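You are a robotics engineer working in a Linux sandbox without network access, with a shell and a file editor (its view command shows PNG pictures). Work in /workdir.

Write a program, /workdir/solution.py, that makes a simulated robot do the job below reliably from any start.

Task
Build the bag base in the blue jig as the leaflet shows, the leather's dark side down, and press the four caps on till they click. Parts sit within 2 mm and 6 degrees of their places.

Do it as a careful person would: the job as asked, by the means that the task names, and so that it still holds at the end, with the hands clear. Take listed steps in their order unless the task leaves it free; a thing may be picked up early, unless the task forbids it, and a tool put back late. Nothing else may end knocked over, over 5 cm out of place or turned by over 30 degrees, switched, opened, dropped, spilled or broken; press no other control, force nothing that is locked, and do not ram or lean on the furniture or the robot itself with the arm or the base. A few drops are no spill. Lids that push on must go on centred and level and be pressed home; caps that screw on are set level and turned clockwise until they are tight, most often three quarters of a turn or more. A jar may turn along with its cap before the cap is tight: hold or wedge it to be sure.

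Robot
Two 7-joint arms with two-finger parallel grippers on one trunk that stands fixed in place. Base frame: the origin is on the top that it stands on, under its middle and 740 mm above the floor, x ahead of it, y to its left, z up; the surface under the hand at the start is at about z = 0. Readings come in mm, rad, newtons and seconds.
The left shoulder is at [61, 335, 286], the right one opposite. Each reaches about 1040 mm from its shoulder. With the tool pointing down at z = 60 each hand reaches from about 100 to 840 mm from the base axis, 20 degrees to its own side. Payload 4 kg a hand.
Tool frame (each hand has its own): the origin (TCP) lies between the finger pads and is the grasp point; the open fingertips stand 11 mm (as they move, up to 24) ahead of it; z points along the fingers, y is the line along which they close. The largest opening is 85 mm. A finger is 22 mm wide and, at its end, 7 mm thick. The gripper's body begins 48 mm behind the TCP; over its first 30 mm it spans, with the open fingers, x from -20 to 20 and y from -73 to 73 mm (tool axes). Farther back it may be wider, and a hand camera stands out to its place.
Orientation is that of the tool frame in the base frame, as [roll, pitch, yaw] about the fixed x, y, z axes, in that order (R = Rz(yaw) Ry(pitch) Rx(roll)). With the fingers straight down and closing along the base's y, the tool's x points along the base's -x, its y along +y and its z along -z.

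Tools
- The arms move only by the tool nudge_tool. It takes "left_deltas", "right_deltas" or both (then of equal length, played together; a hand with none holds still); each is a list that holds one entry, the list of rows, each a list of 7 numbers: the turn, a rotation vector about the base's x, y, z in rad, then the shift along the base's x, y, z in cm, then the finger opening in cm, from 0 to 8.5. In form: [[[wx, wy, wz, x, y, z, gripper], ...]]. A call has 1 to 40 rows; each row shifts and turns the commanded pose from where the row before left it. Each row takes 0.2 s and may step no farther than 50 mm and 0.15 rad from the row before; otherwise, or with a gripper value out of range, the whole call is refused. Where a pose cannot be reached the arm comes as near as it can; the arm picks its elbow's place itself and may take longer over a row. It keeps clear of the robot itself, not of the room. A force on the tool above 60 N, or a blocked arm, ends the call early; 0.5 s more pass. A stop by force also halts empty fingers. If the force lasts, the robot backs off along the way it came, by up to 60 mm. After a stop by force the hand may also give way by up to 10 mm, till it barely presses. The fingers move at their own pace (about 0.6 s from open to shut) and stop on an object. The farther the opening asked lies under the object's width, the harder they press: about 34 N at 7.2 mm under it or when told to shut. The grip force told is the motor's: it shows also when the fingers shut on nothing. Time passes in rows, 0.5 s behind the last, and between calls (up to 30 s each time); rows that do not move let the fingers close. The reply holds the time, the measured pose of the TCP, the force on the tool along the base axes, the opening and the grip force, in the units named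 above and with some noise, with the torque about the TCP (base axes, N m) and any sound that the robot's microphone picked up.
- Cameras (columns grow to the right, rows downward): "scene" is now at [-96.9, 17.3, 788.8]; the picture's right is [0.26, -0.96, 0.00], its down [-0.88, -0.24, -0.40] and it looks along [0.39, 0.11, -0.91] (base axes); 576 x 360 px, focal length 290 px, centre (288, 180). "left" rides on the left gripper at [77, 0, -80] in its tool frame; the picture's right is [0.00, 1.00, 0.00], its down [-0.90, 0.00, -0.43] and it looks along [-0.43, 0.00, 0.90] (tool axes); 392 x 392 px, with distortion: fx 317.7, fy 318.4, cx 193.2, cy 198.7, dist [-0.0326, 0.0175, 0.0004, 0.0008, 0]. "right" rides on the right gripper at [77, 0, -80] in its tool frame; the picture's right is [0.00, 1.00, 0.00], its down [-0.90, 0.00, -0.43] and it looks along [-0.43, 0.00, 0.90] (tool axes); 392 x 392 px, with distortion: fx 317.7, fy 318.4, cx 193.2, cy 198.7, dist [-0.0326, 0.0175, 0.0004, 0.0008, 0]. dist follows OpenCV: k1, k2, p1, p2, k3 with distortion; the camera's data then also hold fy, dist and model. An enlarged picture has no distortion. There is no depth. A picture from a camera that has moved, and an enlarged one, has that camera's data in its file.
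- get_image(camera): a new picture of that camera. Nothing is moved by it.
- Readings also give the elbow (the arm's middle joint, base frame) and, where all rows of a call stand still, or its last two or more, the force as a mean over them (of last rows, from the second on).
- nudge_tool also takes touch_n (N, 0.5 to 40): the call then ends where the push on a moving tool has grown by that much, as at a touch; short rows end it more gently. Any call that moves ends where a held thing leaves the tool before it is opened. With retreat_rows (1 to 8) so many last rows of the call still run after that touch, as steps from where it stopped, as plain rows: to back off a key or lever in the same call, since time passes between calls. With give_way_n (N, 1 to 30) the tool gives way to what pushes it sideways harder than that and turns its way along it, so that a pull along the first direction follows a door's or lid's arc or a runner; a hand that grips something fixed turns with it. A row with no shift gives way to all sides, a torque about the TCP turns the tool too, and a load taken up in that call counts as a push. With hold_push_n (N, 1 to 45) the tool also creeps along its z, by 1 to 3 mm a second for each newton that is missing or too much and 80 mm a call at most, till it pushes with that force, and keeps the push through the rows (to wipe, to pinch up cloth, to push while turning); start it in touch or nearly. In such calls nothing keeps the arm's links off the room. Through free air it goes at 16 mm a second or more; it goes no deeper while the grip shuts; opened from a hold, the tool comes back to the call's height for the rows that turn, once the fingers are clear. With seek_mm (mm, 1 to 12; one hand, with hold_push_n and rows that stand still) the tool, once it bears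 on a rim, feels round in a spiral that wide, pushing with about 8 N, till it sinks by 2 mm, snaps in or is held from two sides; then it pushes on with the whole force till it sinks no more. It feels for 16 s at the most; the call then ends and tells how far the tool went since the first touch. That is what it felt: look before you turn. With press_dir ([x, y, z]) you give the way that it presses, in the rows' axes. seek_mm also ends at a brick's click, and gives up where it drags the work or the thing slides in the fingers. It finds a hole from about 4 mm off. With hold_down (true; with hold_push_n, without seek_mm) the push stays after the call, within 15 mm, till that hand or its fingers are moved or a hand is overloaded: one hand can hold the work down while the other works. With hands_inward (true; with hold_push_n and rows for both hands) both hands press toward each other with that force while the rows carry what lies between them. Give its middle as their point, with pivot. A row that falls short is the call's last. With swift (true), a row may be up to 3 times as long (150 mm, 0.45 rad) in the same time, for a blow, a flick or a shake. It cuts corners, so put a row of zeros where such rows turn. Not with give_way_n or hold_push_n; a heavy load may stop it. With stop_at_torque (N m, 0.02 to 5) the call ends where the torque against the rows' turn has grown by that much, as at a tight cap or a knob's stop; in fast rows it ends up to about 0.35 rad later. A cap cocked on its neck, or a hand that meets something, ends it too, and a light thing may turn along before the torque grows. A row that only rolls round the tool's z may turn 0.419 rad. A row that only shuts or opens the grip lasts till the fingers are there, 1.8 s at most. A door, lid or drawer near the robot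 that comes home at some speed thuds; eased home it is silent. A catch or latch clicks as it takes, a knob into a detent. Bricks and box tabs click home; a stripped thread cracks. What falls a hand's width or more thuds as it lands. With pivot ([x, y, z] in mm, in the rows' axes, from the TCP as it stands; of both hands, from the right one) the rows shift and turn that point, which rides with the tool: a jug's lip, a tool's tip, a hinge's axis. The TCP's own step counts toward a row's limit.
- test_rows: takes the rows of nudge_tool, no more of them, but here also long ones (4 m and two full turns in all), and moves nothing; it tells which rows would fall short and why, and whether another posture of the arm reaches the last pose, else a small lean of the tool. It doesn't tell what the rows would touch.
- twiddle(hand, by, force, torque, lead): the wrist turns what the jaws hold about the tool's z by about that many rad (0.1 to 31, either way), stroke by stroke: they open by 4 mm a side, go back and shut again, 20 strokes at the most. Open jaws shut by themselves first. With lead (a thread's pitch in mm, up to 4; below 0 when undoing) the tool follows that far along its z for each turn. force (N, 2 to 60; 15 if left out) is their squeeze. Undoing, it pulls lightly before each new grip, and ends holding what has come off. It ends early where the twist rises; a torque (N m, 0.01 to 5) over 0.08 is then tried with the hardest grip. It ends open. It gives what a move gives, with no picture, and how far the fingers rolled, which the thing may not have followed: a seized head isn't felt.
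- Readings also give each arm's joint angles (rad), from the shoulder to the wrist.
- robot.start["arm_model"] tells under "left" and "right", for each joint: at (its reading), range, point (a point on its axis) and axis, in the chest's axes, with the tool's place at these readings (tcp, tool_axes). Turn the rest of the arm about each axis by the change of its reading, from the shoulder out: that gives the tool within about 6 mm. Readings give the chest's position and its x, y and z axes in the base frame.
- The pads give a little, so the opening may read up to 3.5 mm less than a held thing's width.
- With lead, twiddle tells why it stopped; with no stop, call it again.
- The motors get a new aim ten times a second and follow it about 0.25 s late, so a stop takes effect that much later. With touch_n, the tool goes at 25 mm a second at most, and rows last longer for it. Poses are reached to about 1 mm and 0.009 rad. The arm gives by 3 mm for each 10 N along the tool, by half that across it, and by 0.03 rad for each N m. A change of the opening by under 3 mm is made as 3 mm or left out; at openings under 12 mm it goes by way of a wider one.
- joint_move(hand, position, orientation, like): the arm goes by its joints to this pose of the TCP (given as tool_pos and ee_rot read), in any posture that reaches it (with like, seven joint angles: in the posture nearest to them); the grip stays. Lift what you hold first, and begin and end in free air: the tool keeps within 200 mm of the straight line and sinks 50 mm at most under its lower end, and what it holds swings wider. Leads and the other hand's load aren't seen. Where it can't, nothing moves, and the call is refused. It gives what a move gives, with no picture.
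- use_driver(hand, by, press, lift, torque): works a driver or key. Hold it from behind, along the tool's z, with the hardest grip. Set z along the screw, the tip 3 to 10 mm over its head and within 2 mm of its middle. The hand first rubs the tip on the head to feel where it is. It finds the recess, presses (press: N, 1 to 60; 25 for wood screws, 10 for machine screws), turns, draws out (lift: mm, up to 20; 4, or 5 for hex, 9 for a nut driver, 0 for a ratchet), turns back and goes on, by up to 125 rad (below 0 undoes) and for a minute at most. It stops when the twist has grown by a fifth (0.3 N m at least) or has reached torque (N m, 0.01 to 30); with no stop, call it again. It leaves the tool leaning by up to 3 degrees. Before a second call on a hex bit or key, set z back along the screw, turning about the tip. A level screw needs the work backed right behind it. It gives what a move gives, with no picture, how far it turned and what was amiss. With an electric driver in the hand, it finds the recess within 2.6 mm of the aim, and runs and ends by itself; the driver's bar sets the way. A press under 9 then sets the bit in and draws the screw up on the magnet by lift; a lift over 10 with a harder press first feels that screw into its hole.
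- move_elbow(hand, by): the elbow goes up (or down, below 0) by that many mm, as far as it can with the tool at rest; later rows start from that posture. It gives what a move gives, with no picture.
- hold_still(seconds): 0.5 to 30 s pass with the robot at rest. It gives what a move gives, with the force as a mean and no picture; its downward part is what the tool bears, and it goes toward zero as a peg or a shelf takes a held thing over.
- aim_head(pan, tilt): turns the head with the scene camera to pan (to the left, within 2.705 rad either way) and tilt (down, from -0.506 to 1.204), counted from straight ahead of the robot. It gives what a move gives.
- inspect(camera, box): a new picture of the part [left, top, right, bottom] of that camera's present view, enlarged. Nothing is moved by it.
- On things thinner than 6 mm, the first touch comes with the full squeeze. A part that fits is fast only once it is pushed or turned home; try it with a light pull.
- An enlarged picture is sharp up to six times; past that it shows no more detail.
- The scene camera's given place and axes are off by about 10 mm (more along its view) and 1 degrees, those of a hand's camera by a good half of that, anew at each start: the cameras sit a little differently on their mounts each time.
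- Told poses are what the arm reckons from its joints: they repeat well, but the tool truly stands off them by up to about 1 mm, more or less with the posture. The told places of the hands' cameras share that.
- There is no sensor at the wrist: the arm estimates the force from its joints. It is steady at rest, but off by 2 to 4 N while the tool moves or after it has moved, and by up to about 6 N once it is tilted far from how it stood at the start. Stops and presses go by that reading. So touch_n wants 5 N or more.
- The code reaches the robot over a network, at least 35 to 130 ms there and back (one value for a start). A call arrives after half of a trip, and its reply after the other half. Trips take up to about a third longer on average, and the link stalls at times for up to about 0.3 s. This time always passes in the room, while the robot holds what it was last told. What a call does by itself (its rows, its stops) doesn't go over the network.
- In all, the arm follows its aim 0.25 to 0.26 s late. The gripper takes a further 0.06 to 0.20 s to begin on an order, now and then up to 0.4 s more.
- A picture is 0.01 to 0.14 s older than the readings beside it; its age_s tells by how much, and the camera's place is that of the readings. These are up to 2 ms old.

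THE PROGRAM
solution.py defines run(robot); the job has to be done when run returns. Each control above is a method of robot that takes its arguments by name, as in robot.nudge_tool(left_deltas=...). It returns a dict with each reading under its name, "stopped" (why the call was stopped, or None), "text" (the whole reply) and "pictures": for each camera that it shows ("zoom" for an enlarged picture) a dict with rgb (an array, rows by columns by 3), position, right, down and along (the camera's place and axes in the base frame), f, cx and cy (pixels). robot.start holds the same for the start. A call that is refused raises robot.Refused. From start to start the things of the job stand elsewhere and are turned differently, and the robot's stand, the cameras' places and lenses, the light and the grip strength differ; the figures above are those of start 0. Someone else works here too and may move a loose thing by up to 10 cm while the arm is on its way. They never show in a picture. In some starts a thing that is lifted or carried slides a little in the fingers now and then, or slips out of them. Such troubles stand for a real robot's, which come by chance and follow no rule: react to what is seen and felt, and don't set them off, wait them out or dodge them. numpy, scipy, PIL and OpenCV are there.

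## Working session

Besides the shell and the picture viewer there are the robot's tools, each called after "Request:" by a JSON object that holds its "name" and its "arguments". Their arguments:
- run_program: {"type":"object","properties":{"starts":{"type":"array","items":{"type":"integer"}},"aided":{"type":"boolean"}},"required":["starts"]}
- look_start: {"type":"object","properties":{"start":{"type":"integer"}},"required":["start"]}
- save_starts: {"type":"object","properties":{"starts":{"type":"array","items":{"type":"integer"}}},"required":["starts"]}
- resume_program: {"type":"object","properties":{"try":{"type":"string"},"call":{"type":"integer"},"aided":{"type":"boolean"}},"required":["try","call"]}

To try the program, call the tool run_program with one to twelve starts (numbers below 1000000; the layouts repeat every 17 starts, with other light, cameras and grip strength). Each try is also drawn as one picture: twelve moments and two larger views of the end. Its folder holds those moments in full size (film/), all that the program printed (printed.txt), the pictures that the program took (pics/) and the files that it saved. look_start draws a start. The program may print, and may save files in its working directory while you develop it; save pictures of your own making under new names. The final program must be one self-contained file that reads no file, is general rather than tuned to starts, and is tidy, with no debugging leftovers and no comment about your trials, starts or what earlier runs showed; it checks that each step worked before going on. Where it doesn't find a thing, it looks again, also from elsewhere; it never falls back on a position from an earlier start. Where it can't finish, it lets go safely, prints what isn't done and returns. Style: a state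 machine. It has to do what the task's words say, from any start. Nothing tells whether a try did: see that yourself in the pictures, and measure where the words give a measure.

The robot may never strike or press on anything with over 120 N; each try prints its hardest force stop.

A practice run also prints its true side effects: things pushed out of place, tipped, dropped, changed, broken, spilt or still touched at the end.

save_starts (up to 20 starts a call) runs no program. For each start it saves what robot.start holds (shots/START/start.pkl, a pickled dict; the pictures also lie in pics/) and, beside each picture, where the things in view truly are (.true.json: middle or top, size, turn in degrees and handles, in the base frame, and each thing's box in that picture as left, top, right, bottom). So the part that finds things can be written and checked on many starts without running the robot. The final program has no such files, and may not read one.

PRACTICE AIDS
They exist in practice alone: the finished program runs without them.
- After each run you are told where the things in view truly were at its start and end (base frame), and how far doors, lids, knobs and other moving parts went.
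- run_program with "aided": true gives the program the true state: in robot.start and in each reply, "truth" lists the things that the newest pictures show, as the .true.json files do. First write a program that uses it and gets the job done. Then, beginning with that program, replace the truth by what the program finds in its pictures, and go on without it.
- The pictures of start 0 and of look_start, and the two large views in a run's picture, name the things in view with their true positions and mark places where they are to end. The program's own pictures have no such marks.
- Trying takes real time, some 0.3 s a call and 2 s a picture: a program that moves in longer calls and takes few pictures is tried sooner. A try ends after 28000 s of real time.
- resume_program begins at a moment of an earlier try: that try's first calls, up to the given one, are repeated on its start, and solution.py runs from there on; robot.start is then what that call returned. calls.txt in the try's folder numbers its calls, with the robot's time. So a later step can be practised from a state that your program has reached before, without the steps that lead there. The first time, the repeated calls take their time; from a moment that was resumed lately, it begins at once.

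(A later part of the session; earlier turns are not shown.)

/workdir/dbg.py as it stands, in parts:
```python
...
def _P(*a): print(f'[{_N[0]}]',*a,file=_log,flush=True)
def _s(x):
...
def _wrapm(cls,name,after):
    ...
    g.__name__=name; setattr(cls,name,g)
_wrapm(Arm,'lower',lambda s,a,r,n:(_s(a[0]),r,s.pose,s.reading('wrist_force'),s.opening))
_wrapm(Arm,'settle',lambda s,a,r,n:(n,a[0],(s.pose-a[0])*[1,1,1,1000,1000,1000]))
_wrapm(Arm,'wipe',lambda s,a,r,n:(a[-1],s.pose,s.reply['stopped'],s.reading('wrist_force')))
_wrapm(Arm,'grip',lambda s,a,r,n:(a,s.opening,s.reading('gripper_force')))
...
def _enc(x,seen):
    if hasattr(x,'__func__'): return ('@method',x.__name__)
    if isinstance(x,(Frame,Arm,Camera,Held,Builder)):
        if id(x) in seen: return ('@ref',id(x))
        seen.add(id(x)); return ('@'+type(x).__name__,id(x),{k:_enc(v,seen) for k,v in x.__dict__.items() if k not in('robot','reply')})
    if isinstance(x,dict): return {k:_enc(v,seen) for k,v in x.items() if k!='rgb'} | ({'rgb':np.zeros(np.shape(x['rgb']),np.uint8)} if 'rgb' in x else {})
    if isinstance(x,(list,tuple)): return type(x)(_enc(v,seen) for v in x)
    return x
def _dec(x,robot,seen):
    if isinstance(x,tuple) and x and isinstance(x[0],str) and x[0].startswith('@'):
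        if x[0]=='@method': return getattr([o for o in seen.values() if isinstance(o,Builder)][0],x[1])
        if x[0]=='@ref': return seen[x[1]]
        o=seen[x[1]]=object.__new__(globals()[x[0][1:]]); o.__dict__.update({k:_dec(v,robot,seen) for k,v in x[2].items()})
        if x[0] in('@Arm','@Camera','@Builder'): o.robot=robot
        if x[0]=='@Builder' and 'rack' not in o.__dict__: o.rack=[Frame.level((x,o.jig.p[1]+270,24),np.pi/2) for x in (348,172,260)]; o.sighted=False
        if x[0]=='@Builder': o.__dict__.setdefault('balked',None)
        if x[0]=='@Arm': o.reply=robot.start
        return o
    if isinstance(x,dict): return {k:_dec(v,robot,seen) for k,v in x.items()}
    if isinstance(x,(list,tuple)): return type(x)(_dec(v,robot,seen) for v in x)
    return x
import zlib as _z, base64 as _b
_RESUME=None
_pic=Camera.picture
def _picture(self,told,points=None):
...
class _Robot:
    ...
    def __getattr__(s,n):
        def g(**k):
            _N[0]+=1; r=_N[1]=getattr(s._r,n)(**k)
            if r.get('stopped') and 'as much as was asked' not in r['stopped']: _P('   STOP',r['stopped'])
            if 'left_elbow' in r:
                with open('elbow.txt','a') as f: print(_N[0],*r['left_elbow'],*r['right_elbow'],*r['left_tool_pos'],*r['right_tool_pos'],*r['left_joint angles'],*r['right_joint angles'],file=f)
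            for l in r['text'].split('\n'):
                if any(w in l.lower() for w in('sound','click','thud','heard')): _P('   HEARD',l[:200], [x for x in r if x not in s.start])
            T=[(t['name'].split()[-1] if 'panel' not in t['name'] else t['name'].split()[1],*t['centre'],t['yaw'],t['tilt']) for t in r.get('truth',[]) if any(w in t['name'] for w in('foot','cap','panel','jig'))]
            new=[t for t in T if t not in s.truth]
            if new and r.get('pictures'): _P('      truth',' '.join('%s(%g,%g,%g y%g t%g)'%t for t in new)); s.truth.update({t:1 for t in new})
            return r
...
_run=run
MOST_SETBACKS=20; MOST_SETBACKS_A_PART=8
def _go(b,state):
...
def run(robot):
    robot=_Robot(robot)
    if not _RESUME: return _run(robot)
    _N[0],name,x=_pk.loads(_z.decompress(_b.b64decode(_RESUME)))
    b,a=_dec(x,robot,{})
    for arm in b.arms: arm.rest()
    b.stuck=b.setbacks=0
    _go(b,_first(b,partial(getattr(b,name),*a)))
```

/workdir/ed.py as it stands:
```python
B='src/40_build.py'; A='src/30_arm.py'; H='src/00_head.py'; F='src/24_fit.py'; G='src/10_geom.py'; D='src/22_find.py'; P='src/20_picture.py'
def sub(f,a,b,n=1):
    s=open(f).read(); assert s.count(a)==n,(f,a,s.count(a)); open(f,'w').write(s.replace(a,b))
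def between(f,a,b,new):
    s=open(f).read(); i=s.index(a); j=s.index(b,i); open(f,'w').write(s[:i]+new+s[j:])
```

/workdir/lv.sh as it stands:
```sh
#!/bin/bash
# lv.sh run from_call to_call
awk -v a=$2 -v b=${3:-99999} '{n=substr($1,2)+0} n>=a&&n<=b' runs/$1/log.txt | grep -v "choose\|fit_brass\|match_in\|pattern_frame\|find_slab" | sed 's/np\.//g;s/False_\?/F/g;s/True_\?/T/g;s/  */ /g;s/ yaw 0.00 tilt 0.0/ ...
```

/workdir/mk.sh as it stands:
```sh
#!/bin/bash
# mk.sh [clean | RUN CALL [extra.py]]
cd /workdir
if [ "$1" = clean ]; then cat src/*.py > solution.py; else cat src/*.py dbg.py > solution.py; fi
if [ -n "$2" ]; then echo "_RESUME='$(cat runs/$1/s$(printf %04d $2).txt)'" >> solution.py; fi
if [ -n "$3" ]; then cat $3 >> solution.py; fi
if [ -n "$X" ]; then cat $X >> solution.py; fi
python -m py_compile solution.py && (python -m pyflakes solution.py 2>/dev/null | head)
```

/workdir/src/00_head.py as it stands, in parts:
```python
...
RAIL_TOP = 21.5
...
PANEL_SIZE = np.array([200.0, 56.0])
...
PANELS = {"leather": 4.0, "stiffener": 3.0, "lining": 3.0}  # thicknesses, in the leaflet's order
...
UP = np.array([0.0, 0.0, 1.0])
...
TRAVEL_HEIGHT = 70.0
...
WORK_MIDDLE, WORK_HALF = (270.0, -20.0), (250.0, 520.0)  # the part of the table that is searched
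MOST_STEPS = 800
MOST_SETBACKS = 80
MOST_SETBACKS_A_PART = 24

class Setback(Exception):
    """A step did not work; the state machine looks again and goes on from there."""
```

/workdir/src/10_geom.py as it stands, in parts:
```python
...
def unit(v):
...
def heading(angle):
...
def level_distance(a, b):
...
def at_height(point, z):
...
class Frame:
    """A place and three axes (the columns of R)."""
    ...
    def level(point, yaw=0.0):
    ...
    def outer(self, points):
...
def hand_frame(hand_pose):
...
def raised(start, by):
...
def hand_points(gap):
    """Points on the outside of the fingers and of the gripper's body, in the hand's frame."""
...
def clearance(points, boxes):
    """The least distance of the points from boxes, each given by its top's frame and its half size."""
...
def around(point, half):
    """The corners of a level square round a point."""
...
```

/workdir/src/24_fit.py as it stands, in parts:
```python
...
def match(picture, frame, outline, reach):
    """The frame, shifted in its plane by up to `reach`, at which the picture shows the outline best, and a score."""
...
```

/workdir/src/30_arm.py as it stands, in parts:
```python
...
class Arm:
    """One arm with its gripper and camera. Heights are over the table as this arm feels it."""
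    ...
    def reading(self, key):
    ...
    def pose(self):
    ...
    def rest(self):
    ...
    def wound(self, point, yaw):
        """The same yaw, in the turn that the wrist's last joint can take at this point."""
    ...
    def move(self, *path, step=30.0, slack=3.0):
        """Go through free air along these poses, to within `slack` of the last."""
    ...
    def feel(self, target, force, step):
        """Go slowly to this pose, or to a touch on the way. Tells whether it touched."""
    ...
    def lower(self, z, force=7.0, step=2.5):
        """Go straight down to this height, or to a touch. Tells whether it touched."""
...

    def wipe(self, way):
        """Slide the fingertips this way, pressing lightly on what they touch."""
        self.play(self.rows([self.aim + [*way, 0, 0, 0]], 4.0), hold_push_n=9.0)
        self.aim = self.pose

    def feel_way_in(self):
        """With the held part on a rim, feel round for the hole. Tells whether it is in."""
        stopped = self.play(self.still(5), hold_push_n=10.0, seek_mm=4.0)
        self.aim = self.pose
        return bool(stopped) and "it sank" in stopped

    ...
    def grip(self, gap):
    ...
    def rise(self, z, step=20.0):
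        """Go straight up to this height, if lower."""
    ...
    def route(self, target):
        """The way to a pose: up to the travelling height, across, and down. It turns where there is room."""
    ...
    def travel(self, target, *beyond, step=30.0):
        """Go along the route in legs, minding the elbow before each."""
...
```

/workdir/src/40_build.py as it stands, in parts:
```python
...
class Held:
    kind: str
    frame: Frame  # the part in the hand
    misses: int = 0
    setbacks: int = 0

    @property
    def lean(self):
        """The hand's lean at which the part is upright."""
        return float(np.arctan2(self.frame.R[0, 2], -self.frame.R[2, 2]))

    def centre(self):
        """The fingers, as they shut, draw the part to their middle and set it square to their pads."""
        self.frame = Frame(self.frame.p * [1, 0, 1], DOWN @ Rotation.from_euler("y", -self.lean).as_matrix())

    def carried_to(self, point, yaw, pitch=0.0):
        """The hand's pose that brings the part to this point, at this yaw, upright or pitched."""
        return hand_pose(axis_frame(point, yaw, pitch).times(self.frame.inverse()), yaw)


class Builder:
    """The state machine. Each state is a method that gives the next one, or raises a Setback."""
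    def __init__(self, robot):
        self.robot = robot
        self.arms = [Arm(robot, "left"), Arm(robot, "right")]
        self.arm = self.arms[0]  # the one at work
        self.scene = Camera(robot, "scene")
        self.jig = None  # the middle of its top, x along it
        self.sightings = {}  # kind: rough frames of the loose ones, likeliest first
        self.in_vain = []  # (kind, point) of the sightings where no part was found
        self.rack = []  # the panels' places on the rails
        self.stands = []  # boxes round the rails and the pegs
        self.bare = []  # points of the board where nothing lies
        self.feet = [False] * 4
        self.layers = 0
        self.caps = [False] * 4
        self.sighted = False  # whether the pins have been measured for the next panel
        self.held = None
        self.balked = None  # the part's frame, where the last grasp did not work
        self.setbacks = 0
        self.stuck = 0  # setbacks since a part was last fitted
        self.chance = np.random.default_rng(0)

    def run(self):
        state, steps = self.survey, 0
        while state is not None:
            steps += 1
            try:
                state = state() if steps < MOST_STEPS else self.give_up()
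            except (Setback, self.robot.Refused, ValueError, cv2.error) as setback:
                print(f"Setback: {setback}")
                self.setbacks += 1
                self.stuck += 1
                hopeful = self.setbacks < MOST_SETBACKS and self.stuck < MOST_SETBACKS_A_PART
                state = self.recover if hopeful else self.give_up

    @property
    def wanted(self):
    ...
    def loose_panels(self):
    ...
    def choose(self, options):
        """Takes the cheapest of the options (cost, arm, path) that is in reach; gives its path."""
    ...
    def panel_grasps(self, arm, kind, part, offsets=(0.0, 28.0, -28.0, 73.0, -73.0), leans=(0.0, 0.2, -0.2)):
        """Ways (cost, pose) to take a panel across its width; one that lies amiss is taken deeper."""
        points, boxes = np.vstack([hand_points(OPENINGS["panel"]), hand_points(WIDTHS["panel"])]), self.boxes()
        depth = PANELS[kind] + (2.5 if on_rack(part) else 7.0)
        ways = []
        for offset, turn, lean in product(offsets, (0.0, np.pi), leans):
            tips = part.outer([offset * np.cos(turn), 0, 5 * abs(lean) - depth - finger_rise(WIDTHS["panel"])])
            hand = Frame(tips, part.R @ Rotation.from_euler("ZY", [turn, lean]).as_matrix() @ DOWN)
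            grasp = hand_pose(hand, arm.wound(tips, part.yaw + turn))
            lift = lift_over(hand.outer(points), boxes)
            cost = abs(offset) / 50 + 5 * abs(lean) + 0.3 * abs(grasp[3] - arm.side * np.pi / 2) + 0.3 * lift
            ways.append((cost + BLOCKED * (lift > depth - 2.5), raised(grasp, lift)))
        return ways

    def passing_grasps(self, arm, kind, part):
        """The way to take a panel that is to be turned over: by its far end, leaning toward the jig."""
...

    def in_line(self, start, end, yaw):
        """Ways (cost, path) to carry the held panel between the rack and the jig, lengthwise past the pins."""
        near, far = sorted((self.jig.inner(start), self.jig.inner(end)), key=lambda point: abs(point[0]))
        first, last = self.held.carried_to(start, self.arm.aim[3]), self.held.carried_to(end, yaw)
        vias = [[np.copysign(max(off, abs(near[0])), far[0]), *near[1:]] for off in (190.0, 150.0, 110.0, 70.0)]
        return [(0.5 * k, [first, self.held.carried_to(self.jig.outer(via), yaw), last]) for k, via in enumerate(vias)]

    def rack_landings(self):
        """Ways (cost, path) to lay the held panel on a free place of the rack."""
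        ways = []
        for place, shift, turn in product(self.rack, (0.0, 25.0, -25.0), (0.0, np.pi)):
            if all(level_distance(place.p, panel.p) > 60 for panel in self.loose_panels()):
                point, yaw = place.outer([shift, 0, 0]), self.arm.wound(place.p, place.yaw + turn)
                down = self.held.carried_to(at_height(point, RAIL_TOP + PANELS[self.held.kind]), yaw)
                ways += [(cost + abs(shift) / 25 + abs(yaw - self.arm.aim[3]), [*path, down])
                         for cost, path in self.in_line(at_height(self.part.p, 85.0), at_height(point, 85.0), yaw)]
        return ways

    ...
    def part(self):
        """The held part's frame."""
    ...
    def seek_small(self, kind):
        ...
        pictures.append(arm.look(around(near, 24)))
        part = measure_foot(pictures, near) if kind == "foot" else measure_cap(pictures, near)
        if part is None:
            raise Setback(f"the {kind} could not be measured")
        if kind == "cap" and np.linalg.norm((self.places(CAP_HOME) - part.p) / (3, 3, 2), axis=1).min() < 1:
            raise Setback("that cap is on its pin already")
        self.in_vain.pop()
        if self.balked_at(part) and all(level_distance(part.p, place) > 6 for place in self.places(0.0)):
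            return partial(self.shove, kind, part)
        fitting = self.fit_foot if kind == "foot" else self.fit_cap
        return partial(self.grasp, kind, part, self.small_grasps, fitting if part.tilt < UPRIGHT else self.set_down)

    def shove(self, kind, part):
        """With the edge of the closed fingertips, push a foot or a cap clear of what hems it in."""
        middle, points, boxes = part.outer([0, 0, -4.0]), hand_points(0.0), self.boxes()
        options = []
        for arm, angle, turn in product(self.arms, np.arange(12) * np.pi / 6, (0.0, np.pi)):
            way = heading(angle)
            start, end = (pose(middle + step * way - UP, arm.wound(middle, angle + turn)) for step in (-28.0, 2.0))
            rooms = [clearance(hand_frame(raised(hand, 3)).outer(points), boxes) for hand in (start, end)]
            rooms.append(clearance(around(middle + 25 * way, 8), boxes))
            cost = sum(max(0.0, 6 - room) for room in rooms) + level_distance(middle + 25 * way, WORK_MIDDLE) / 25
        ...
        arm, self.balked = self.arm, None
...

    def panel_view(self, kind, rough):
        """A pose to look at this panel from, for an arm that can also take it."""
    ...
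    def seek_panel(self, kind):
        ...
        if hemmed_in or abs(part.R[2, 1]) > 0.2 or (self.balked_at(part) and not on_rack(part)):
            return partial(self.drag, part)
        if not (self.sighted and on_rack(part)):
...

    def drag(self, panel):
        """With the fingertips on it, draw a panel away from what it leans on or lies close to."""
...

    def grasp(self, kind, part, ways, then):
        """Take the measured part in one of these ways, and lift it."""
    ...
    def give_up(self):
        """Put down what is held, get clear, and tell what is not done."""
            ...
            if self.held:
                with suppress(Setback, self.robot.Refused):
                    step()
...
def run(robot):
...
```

```bash
cd /workdir && rm -f runs/035_*/p[1-9]*.pkl runs/035_*/pics/[1-9][0-9][0-9][0-9]_* ; python - <<'EOF'
import glob,re,numpy as np
seen=set()
for f in sorted(glob.glob('runs/0[23]*/log.txt')):
    L=open(f).read().split('\n'); run=f.split('/')[1]
    try: E={int(l.split()[0]):np.array(l.split()[1:13],float) for l in open(f.replace('log.txt','elbow.txt'))}
    except: continue
    st=None
    for i,l in enumerate(L):
        m=re.match(r'\[(\d+)\] == (\w+) (\w+) ([\d.]+) (\d) (\d) (\d)',l)
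        if m and m[2] in('fit_foot','fit_panel','fit_cap','set_down'): st=m
        if 'STOP' in l and 'left the tool' in l and st:
            n=int(l[1:l.index(']')]); a=int(st[1]); o=6 if st[3]=='left' else 9
            if a in E and n in E:
                key=(run[4:],st[2],st[5],st[6],st[7])
                if key in seen: continue
                seen.add(key)
                print(run,st[2],st[5],st[6],st[7],'calls',n-a,re.search(r'row \d+',l)[0],E[a][o:o+3].round(),'->',(E[n][o:o+3]-E[a][o:o+3]).round())
EOF
```

```text
027_start2 fit_cap 4 3 3 calls 2 row 16 [338.   8.  48.] -> [-14. -30.  47.]
028_start1 fit_foot 0 0 0 calls 2 row 25 [ 192. -360.   58.] -> [ 67. 343.  37.]
028_start11 fit_foot 0 0 0 calls 2 row 7 [ 312. -134.   58.] -> [-26. 133.  37.]
028_start12 fit_foot 0 0 0 calls 2 row 10 [ 169. -329.   59.] -> [ 48. 155.  34.]
028_start12 fit_panel 4 0 0 calls 8 row 7 [348. 273.  51.] -> [-128. -268.   30.]
028_start14 fit_foot 1 0 0 calls 2 row 1 [ 150. -259.   59.] -> [0. 0. 8.]
028_start14 fit_cap 4 3 2 calls 2 row 10 [ 290. -237.   53.] -> [-12. 193.  41.]
028_start5 fit_foot 2 0 0 calls 2 row 8 [142. -89.  57.] -> [138. -30.  37.]
029_start13 fit_foot 0 0 0 calls 2 row 10 [ 167. -232.   57.] -> [47. 90. 37.]
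029_start16 fit_foot 1 0 0 calls 2 row 1 [ 158. -222.   58.] -> [ 0.  0. -0.]
029_start16 fit_foot 3 0 0 calls 2 row 5 [150.  36.  57.] -> [49. -0. 37.]
031_start12 fit_foot 1 0 0 calls 5 row 5 [ 297. -376.   59.] -> [ -6. 428.  35.]
031_start12 fit_foot 2 0 0 calls 2 row 6 [ 189. -148.   57.] -> [91. 74. 37.]
031_start13 fit_foot 1 0 0 calls 2 row 5 [ 168. -120.   58.] -> [32.  1. 36.]
031_start9 fit_foot 0 0 0 calls 2 row 5 [ 204. -377.   57.] -> [ 8. 52. 36.]
031_start9 fit_cap 4 3 2 calls 3 row 5 [ 290. -387.   53.] -> [ -5. 122.  41.]
```

```bash
cd /workdir && python - <<'EOF'
from ed import *
between(B,'    def run(self):','    @property\n    def wanted','''    def run(self):
        state, steps = self.survey, 0
        while state is not None:
            steps += 1
            if steps > MOST_STEPS or self.stuck > MOST_SETBACKS_A_PART:
                state = self.give_up
            try:
                state = state()
            except (Setback, self.robot.Refused, ValueError, cv2.error) as setback:
                print(f"Setback: {setback}")
                self.stuck += 1
                state = self.recover

''')
sub(B,'''        self.setbacks = 0
        self.stuck = 0''','''        self.stuck = 0''')
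sub(H,'MOST_SETBACKS = 80\n','')
sub(H,'MOST_STEPS = 800','MOST_STEPS = 500')
between(B,'    def shove(self, kind, part):','    def panel_view','')
between(B,'    def drag(self, panel):','    def grasp(self','''    def shove(self, strokes):
        """With the edge of the closed fingertips, push a part clear of what hems it in."""
        points, boxes = hand_points(0.0), self.boxes()
        options = []
        for (cost, stroke), arm, turn in product(strokes, self.arms, (0.0, np.pi)):
            way = stroke[1] - stroke[0]
            path = [pose(point, arm.wound(point, np.arctan2(way[1], way[0]) + turn)) for point in stroke]
            cramped = sum(max(0.0, 6 - clearance(hand_frame(raised(hand, 6)).outer(points), boxes)) for hand in path)
            options.append((cost + cramped, arm, [raised(path[0], 35), *path]))
        above, start, *rest = self.choose(options)
        arm, self.balked = self.arm, None
        arm.gap = 0.0
        arm.travel(above)
        if arm.lower(start[2], step=1.5):
            arm.move(raised(arm.aim, 0.8))
        for target in rest:
            if arm.feel(pose(at_height(target, arm.aim[2]), target[3]), 7.0, 1.5):
                break
        arm.move(pose(at_height(arm.aim - 5 * unit(rest[0] - start), arm.aim[2]), arm.aim[3]), step=5.0)
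        arm.rise(TRAVEL_HEIGHT + 10)
        self.stuck += 1
        return self.survey

''')
sub(B,'''    def in_line(self, start, end, yaw):''','''    def small_strokes(self, part):
        """Ways (cost, points) for the fingertips to push a foot or a cap to where there is room."""
        middle, boxes = part.outer([0, 0, -4.0]) - UP, self.boxes()
        return [(max(0.0, 6 - clearance(around(middle + 25 * way, 8), boxes))
                 + level_distance(middle + 25 * way, WORK_MIDDLE) / 25, [middle - 28 * way, middle + 2 * way])
                for way in heading(np.arange(12) * np.pi / 6)]

    def panel_strokes(self, panel):
        """Ways (cost, points) to push a panel by an end, aslant, away from what it leans on or lies close to."""
        flat, boxes = Frame.level(panel.p - UP * 3, panel.yaw), self.boxes()
        rooms = {(end, side): np.mean([np.clip(clearance(flat.outer([[end * x, side * y, -6]]), boxes), 0, 20)
                                       for x in (30, 60, 90) for y in (32, 45, 60)])
                 for end, side in product((1, -1), repeat=2)}
        strokes = []
        for (end, side), room in rooms.items():
            foot = panel.outer([end * PANEL_SIZE[0] / 2, side * 8, -7])
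            steps = np.array([[20, 0, 0], [9, 0, 0], [-24, 38, 0]]) * [end, side, 1] @ flat.R.T
            strokes.append(((rooms[end, -side] - room) / 2 + 50 * side * panel.R[2, 1], list(foot + steps)))
        return strokes

    def in_line(self, start, end, yaw):''')
sub(B,'partial(self.shove, kind, part)','partial(self.shove, self.small_strokes(part))')
sub(B,'partial(self.drag, part)','partial(self.shove, self.panel_strokes(part))')
between(B,'''        for place, shift, turn in product(self.rack''','''        return ways

    def board_landings''','''        for place, shift, turn in product(self.rack, (0.0, 25.0, -25.0), (0.0, np.pi)):
            point, yaw = place.outer([shift, 0, 0]), self.arm.wound(place.p, place.yaw + turn)
            down = self.held.carried_to(at_height(point, RAIL_TOP + PANELS[self.held.kind]), yaw)
            crowded = sum(max(0.0, 75 - level_distance(place.p, panel.p)) for panel in self.loose_panels())
            ways += [(cost + crowded + abs(shift) / 25 + abs(yaw - self.arm.aim[3]), [*path, down])
                     for cost, path in self.in_line(at_height(self.part.p, 85.0), at_height(point, 85.0), yaw)]
''')
between(A,'    def wipe(self, way):','    def feel_way_in','')
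sub('dbg.py',"_wrapm(Arm,'wipe',lambda s,a,r,n:(a[-1],s.pose,s.reply['stopped'],s.reading('wrist_force')))","_wrapm(Arm,'feel',lambda s,a,r,n:(a[0][:3],r,s.pose,s.reading('wrist_force'),s.opening))")
sub('dbg.py',"_wrapm(Arm,'lower',lambda s,a,r,n:(_s(a[0]),r,s.pose,s.reading('wrist_force'),s.opening))\n","")
sub('dbg.py',"            _N[0]+=1; r=","            _CALLS[0]+=1\n            if _CALLS[0]>_LIMIT: raise SystemError('call limit')\n            _N[0]+=1; r=")
sub('dbg.py',"_RESUME=None\n","_RESUME=None; _CALLS=[0]; _LIMIT=1800\n")
sub('dbg.py',"MOST_SETBACKS=20; MOST_SETBACKS_A_PART=8","MOST_SETBACKS_A_PART=8")
sub('dbg.py',"b.stuck=b.setbacks=0","b.stuck=0")
EOF
cat > x_stop.py <<'EOF'

def _stop(self): print('STOPPED at fit_panel',_N[0])
_stop.__name__='fit_panel'; Builder.fit_panel=_stop; _LIMIT=400
EOF
for r in 0 7 9; do grep -B30 -m1 '== drag' runs/035_start$r/log.txt | grep '== s'|tail -3; done; ./mk.sh 035_start9 415 x_stop.py 2>&1 | tail -1; ls runs/035_start9/s04*.txt
```

```text
[278] == seek left 327.9 4 0 0 
[278] == sight_pins left 327.9 4 0 0 
[288] == seek_panel left 339.9 4 0 0 
[339] == seek left 429.4 4 0 0 
[339] == sight_pins left 429.4 4 0 0 
[349] == seek_panel left 440.9 4 0 0 
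[409] == seek left 526.1 4 0 0 
[409] == sight_pins left 526.1 4 0 0 
[418] == seek_panel left 535.8 4 0 0 
cat: runs/035_start9/s0415.txt: No such file or directory
runs/035_start9/s0402.txt
runs/035_start9/s0409.txt
runs/035_start9/s0418.txt
runs/035_start9/s0422.txt
runs/035_start9/s0428.txt
runs/035_start9/s0443.txt
runs/035_start9/s0450.txt
runs/035_start9/s0459.txt
runs/035_start9/s0463.txt
runs/035_start9/s0469.txt
runs/035_start9/s0484.txt
runs/035_start9/s0491.txt
```

```bash
cd /workdir && python - <<'EOF'
from ed import *
between(B,'    def run(self):','    @property\n    def wanted','''    def run(self):
        state = self.survey
        for _ in range(MOST_STEPS):
            try:
                state = state()
            except self.troubles as setback:
                print(f"Setback: {setback}")
                self.stuck += 1
                state = self.recover
            if state is None:
                return
            if self.stuck > MOST_SETBACKS_A_PART:
                break
        self.give_up()

''')
sub(B,'''        self.arms = [Arm(robot''','''        self.troubles = (Setback, robot.Refused, ValueError, cv2.error)
        self.arms = [Arm(robot''')
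sub(B,'suppress(Setback, self.robot.Refused)','suppress(*self.troubles)',2)
sub('dbg.py',"if k not in('robot','reply')","if k not in('robot','reply','troubles')")
sub('dbg.py',"o.__dict__.setdefault('balked',None)","o.__dict__.setdefault('balked',None); o.troubles=(Setback, robot.Refused, ValueError, cv2.error)")
EOF
./mk.sh 035_start9 418 x_stop.py
```

```text
(no output)
```

Request:
{"name": "resume_program", "arguments": {"try": "035_start9", "call": 418, "aided": true}}

```text
start 9: the program ran to its end; ended at 966 s after 325 calls; force stops 0; side effects: bb leather is still touched; picture: runs/036_start9/film.png
truly, at the start (base frame, mm): brown leather panel middle [348.0, 223.0, 23.0], turned -90.0 degrees; grey stiffener panel middle [172.0, 223.0, 23.0], turned -90.0 degrees; red lining panel middle [260.0, 223.0, 23.0], turned -90.0 degrees; brass bag foot middle [112.0, -189.0, 7.0], turned -89.0 degrees; brass bag foot middle [204.0, -377.0, 21.0], turned -49.0 degrees; brass bag foot middle [112.0, -157.0, 7.0], turned 90.0 degrees; silver rivet cap middle [290.0, -287.0, 19.0], turned -90.0 degrees; silver rivet cap middle [290.0, -337.0, 19.0], turned -90.0 degrees; silver rivet cap middle [290.0, -387.0, 19.0], turned -90.0 degrees; bag base leaflet middle [552.0, 246.0, 133.0], turned -83.0 degrees; thread spool middle [635.0, -407.0, 32.0], turned -90.0 degrees; thread spool middle [650.0, -487.0, 32.0], turned -90.0 degrees; thread spool middle [640.0, -567.0, 32.0], turned -90.0 degrees; bag base board middle [260.0, -47.0, 11.0], turned -90.0 degrees; blue base jig middle [220.0, -47.0, 19.0], turned -90.0 degrees
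truly, at the end (base frame, mm): brown leather panel middle [344.0, 229.0, 35.0], turned -89.0 degrees; grey stiffener panel middle [172.0, 223.0, 23.0], turned -90.0 degrees; red lining panel middle [260.0, 223.0, 23.0], turned -90.0 degrees; brass bag foot middle [235.0, 28.0, 35.0], turned -101.0 degrees; bag base leaflet middle [552.0, 246.0, 133.0], turned -83.0 degrees; bag base board middle [260.0, -47.0, 11.0], turned -90.0 degrees; blue base jig middle [220.0, -47.0, 19.0], turned -90.0 degrees
STOPPED at fit_panel 743
```

```bash
cd /workdir; W=200 ./lv.sh 036_start9 418 900 | grep -v "locate\|{\|== s[ue][re][vk]\|== insp\|settle" | head -70
```

```text
[424] truth leather(272,-95,23 y-90 t25) stiffener(172,223,23 y-90 t0) lining(260,223,23 y-90 t0) foot(205,-122,35 y-161 t0) foot(235,28,35 y-101 t0) foot(234,-122,35 y-47 t0) foot(205,28,35 y-169 t0)
[424] fit_colour leather -> (F([272.81 -94.39 23.9 ] yaw 90.01 tilt 26.4), 1.00)
[424] measure_panel leather -> F([272.81 -94.39 23.9 ] yaw 90.01 tilt 26.4)
[424] == shove left 540.6 4 0 0 
[427] feel [ 276.88 -214.47 14.92] F [ 276.71 -214.55 14.5 1.57 0. 0. ] [0.0, -1.5, 1.1] 0.0
[428] feel [ 276.88 -203.47 14.92] F [ 277.01 -203.65 14.7 1.57 0. 0. ] [-0.8, -2.2, 0.0] 0.0
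[429] feel [ 314.87 -170.46 14.92] F [ 314.61 -169.45 14.3 1.57 0. 0. ] [1.6, -2.8, 0.5] 0.0
[440] truth leather(282,-67,21 y-90 t20)
[444] truth cap(290,-237,19 y-90 t0)
[453] == sight_pins left 588.0 4 0 0 
[466] fit_colour leather -> (F([282.51 -66.6 21.12] yaw 90.13 tilt 21.4), 1.00)
[466] measure_panel leather -> F([282.51 -66.6 21.12] yaw 90.13 tilt 21.4)
[466] == shove left 600.3 4 0 0 
[470] feel [287.12 53.47 12.25] F [287.69 52.55 12.1 1.58 -0. 0. ] [-1.1, -0.2, 0.7] 0.0
[471] feel [287.15 42.47 12.25] F [286.69 41.85 12. 1.58 -0. 0. ] [0.1, -1.2, -0.4] 0.0
[472] feel [325.22 9.55 12.25] F [324.69 7.45 11.7 1.58 -0. 0. ] [-0.6, -0.7, 0.3] 0.0
[482] truth leather(291,-96,18 y-90 t15)
[495] == sight_pins left 646.7 4 0 0 
[508] fit_colour leather -> (F([291.19 -95.99 18.39] yaw 90.09 tilt 15.5), 1.00)
[508] measure_panel leather -> F([291.19 -95.99 18.39] yaw 90.09 tilt 15.5)
[508] == shove left 658.2 4 0 0 
[512] feel [296.85 24.08 10.26] F [297.11 23.72 8.9 1.57 -0. -0. ] [0.5, -0.9, 3.2] 0.0
[513] feel [296.86 13.08 10.26] F [296.41 12.42 9. 1.57 -0. -0. ] [-0.3, 0.3, 0.9] 0.0
[514] feel [334.91 -19.86 10.26] F [333.91 -20.98 8.9 1.57 -0. -0. ] [-1.5, -1.2, -1.2] 0.0
[524] truth leather(295,-125,11 y-93 t0)
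[537] == sweep left 703.4 4 0 0 
[605] == sight_pins right 791.0 4 0 0 
[622] fit_colour leather -> (F([ 295.12 -124.57 13.99] yaw 86.95 tilt 0.8), 0.99)
[622] measure_panel leather -> F([ 295.12 -124.57 13.99] yaw 86.95 tilt 0.8)
[622] == grasp right 810.6 4 0 0 
[627] feel [ 292.41 -196.33 0.29] T [ 291.41 -197.1 1.6 -1.63 -0. 0. ] [0.1, 0.3, 1.3] 68.3
[629] grip (50.0,) 55.9 23.2
[630] == set_down right 821.9 4 0 0 F([72.25 -0. -8.95] yaw 180.00 tilt 179.9)
[636] feel [345.97 156.6 2.41] T [345.18 156.02 16.7 -1.55 0.01 -0. ] [0.5, -0.2, 1.3] 55.9
[638] grip (68.0,) 68.3 0.0
[644] truth leather(343,229,23 y-89 t0)
[644] == sweep right 840.8 4 0 0 
[717] == sight_pins right 936.4 4 0 0 
[735] measure_panel leather -> F([343.54 228.92 25.41] yaw 91.13 tilt 0.6)
[735] == grasp right 956.8 4 0 0 
[741] feel [344.23 258.33 16.39] F [343.24 257.06 14.8 -1.55 -0. 0.01] [-1.2, -0.5, -0.5] 68.3
[742] grip (50.0,) 55.9 23.2
```

```bash
cd /workdir && python - <<'EOF'
from ed import *
between(B,'    def panel_strokes(self','    def in_line','''    def panel_strokes(self, panel):
        """Ways (cost, points) to push a panel clear: sideways by an end that stands out, else lengthwise."""
        boxes, strokes = self.boxes(), []
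        for end in (1, -1):
            low = min(panel.outer([end * 90, side * PANEL_SIZE[1] / 2, -6])[2] for side in (1, -1))
            flat = Frame.level(at_height(panel.p, max(low, 0.0)), panel.yaw + (end < 0) * np.pi)

            def crowding(xs, ys):
                rooms = [clearance(flat.outer([[x, y, 4]]), boxes) for x, y in product(xs, ys)]
                return np.mean(20 - np.clip(rooms, 0, 20))

            strokes.append((10 + crowding((-110, -130, -150), (-42, 0, 42)) / 2, flat.outer([[120, 0, 0], [60, 0, 0]])))
            for side in (1, -1):
                uphill = side * flat.R[:, 1] @ -panel.R[:, 2]
                strokes.append((crowding((30, 60, 90), side * np.array([32, 45, 60])) + 30 * max(uphill, 0.0),
                                flat.outer([[80, -side * 47, 0], [80, 0, 0]])))
        return strokes

''')
between(B,'        for (cost, stroke), arm, turn in product(strokes','        arm, self.balked = self.arm, None','''        for (cost, (start, end)), arm, turn in product(strokes, self.arms, (0.0, np.pi)):
            yaw = arm.wound(start, np.arctan2(end[1] - start[1], end[0] - start[0]) + turn)
            path = [pose(start, yaw), pose(end, yaw)]
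            cramped = sum(max(0.0, 6 - clearance(hand_frame(raised(hand, 6)).outer(points), boxes)) for hand in path)
            options.append((cost + cramped, arm, [raised(path[0], 35), *path]))
        above, start, end = self.choose(options)
''')
between(B,'        for target in rest:','        arm.rise(TRAVEL_HEIGHT + 10)','''        arm.feel(pose(at_height(end, arm.aim[2]), end[3]), 7.0, 1.5)
        arm.move(arm.aim - 5 * unit(end - start), step=5.0)
''')
EOF
cat > h_drop.py <<'EOF'


MOST_SETBACKS_A_PART=10; _LIMIT=2000
_tr=Arm.travel; _H={'rng':None,'armed':False,'left':{}}
def _travel(self,target,*beyond,step=30.0):
    if _H['armed']:
        _H['armed']=False; r=_H['rng']
        poses=self.steps([*self.route(target),*beyond],8.0)
        k=int(len(poses)*r.uniform(0.05,1.0)); _P('DROP',k,len(poses),poses[k])
        try: self.move(*[q for q in self.steps([*self.route(target),*beyond],step)[1:int(k*8/step)]],poses[k],step=step+1,slack=20.0)
        except Setback: pass
        self.grip(min(self.opening+8,85)); _H['b'].stuck=0
        raise Setback('forced drop')
    return _tr(self,target,*beyond,step=step)
Arm.travel=_travel
def _arm(name):
    f=getattr(Builder,name)
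    def g(self):
        if _H['rng'] is None:
            _H['rng']=np.random.default_rng(int(abs(self.jig.p[0]*1000))); _H['b']=self; _H['left']=dict(_DROPS)
        kind=self.held.kind; n=_H['left'].get(kind,0)
        todo={'foot':4-sum(self.feet),'cap':4-sum(self.caps)}.get(kind,1)
        _H['armed']=n>0 and not self.held.misses and _H['rng'].uniform()<n/todo
        if _H['armed']: _H['left'][kind]-=1
        return f(self)
    g.__name__=name; setattr(Builder,name,g)
for _n in('fit_foot','fit_panel','fit_cap'): _arm(_n)
_DROPS=dict(foot=2,leather=1,stiffener=1,lining=1,cap=2)
EOF
X=h_drop.py ./mk.sh; sed -n '/def shove/,/return self.survey/p' src/40_build.py
```

```text
    def shove(self, strokes):
        """With the edge of the closed fingertips, push a part clear of what hems it in."""
        points, boxes = hand_points(0.0), self.boxes()
        options = []
        for (cost, (start, end)), arm, turn in product(strokes, self.arms, (0.0, np.pi)):
            yaw = arm.wound(start, np.arctan2(end[1] - start[1], end[0] - start[0]) + turn)
            path = [pose(start, yaw), pose(end, yaw)]
            cramped = sum(max(0.0, 6 - clearance(hand_frame(raised(hand, 6)).outer(points), boxes)) for hand in path)
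            options.append((cost + cramped, arm, [raised(path[0], 35), *path]))
        above, start, end = self.choose(options)
        arm, self.balked = self.arm, None
        arm.gap = 0.0
        arm.travel(above)
        if arm.lower(start[2], step=1.5):
            arm.move(raised(arm.aim, 0.8))
        arm.feel(pose(at_height(end, arm.aim[2]), end[3]), 7.0, 1.5)
        arm.move(arm.aim - 5 * unit(end - start), step=5.0)
        arm.rise(TRAVEL_HEIGHT + 10)
        self.stuck += 1
        return self.survey
```

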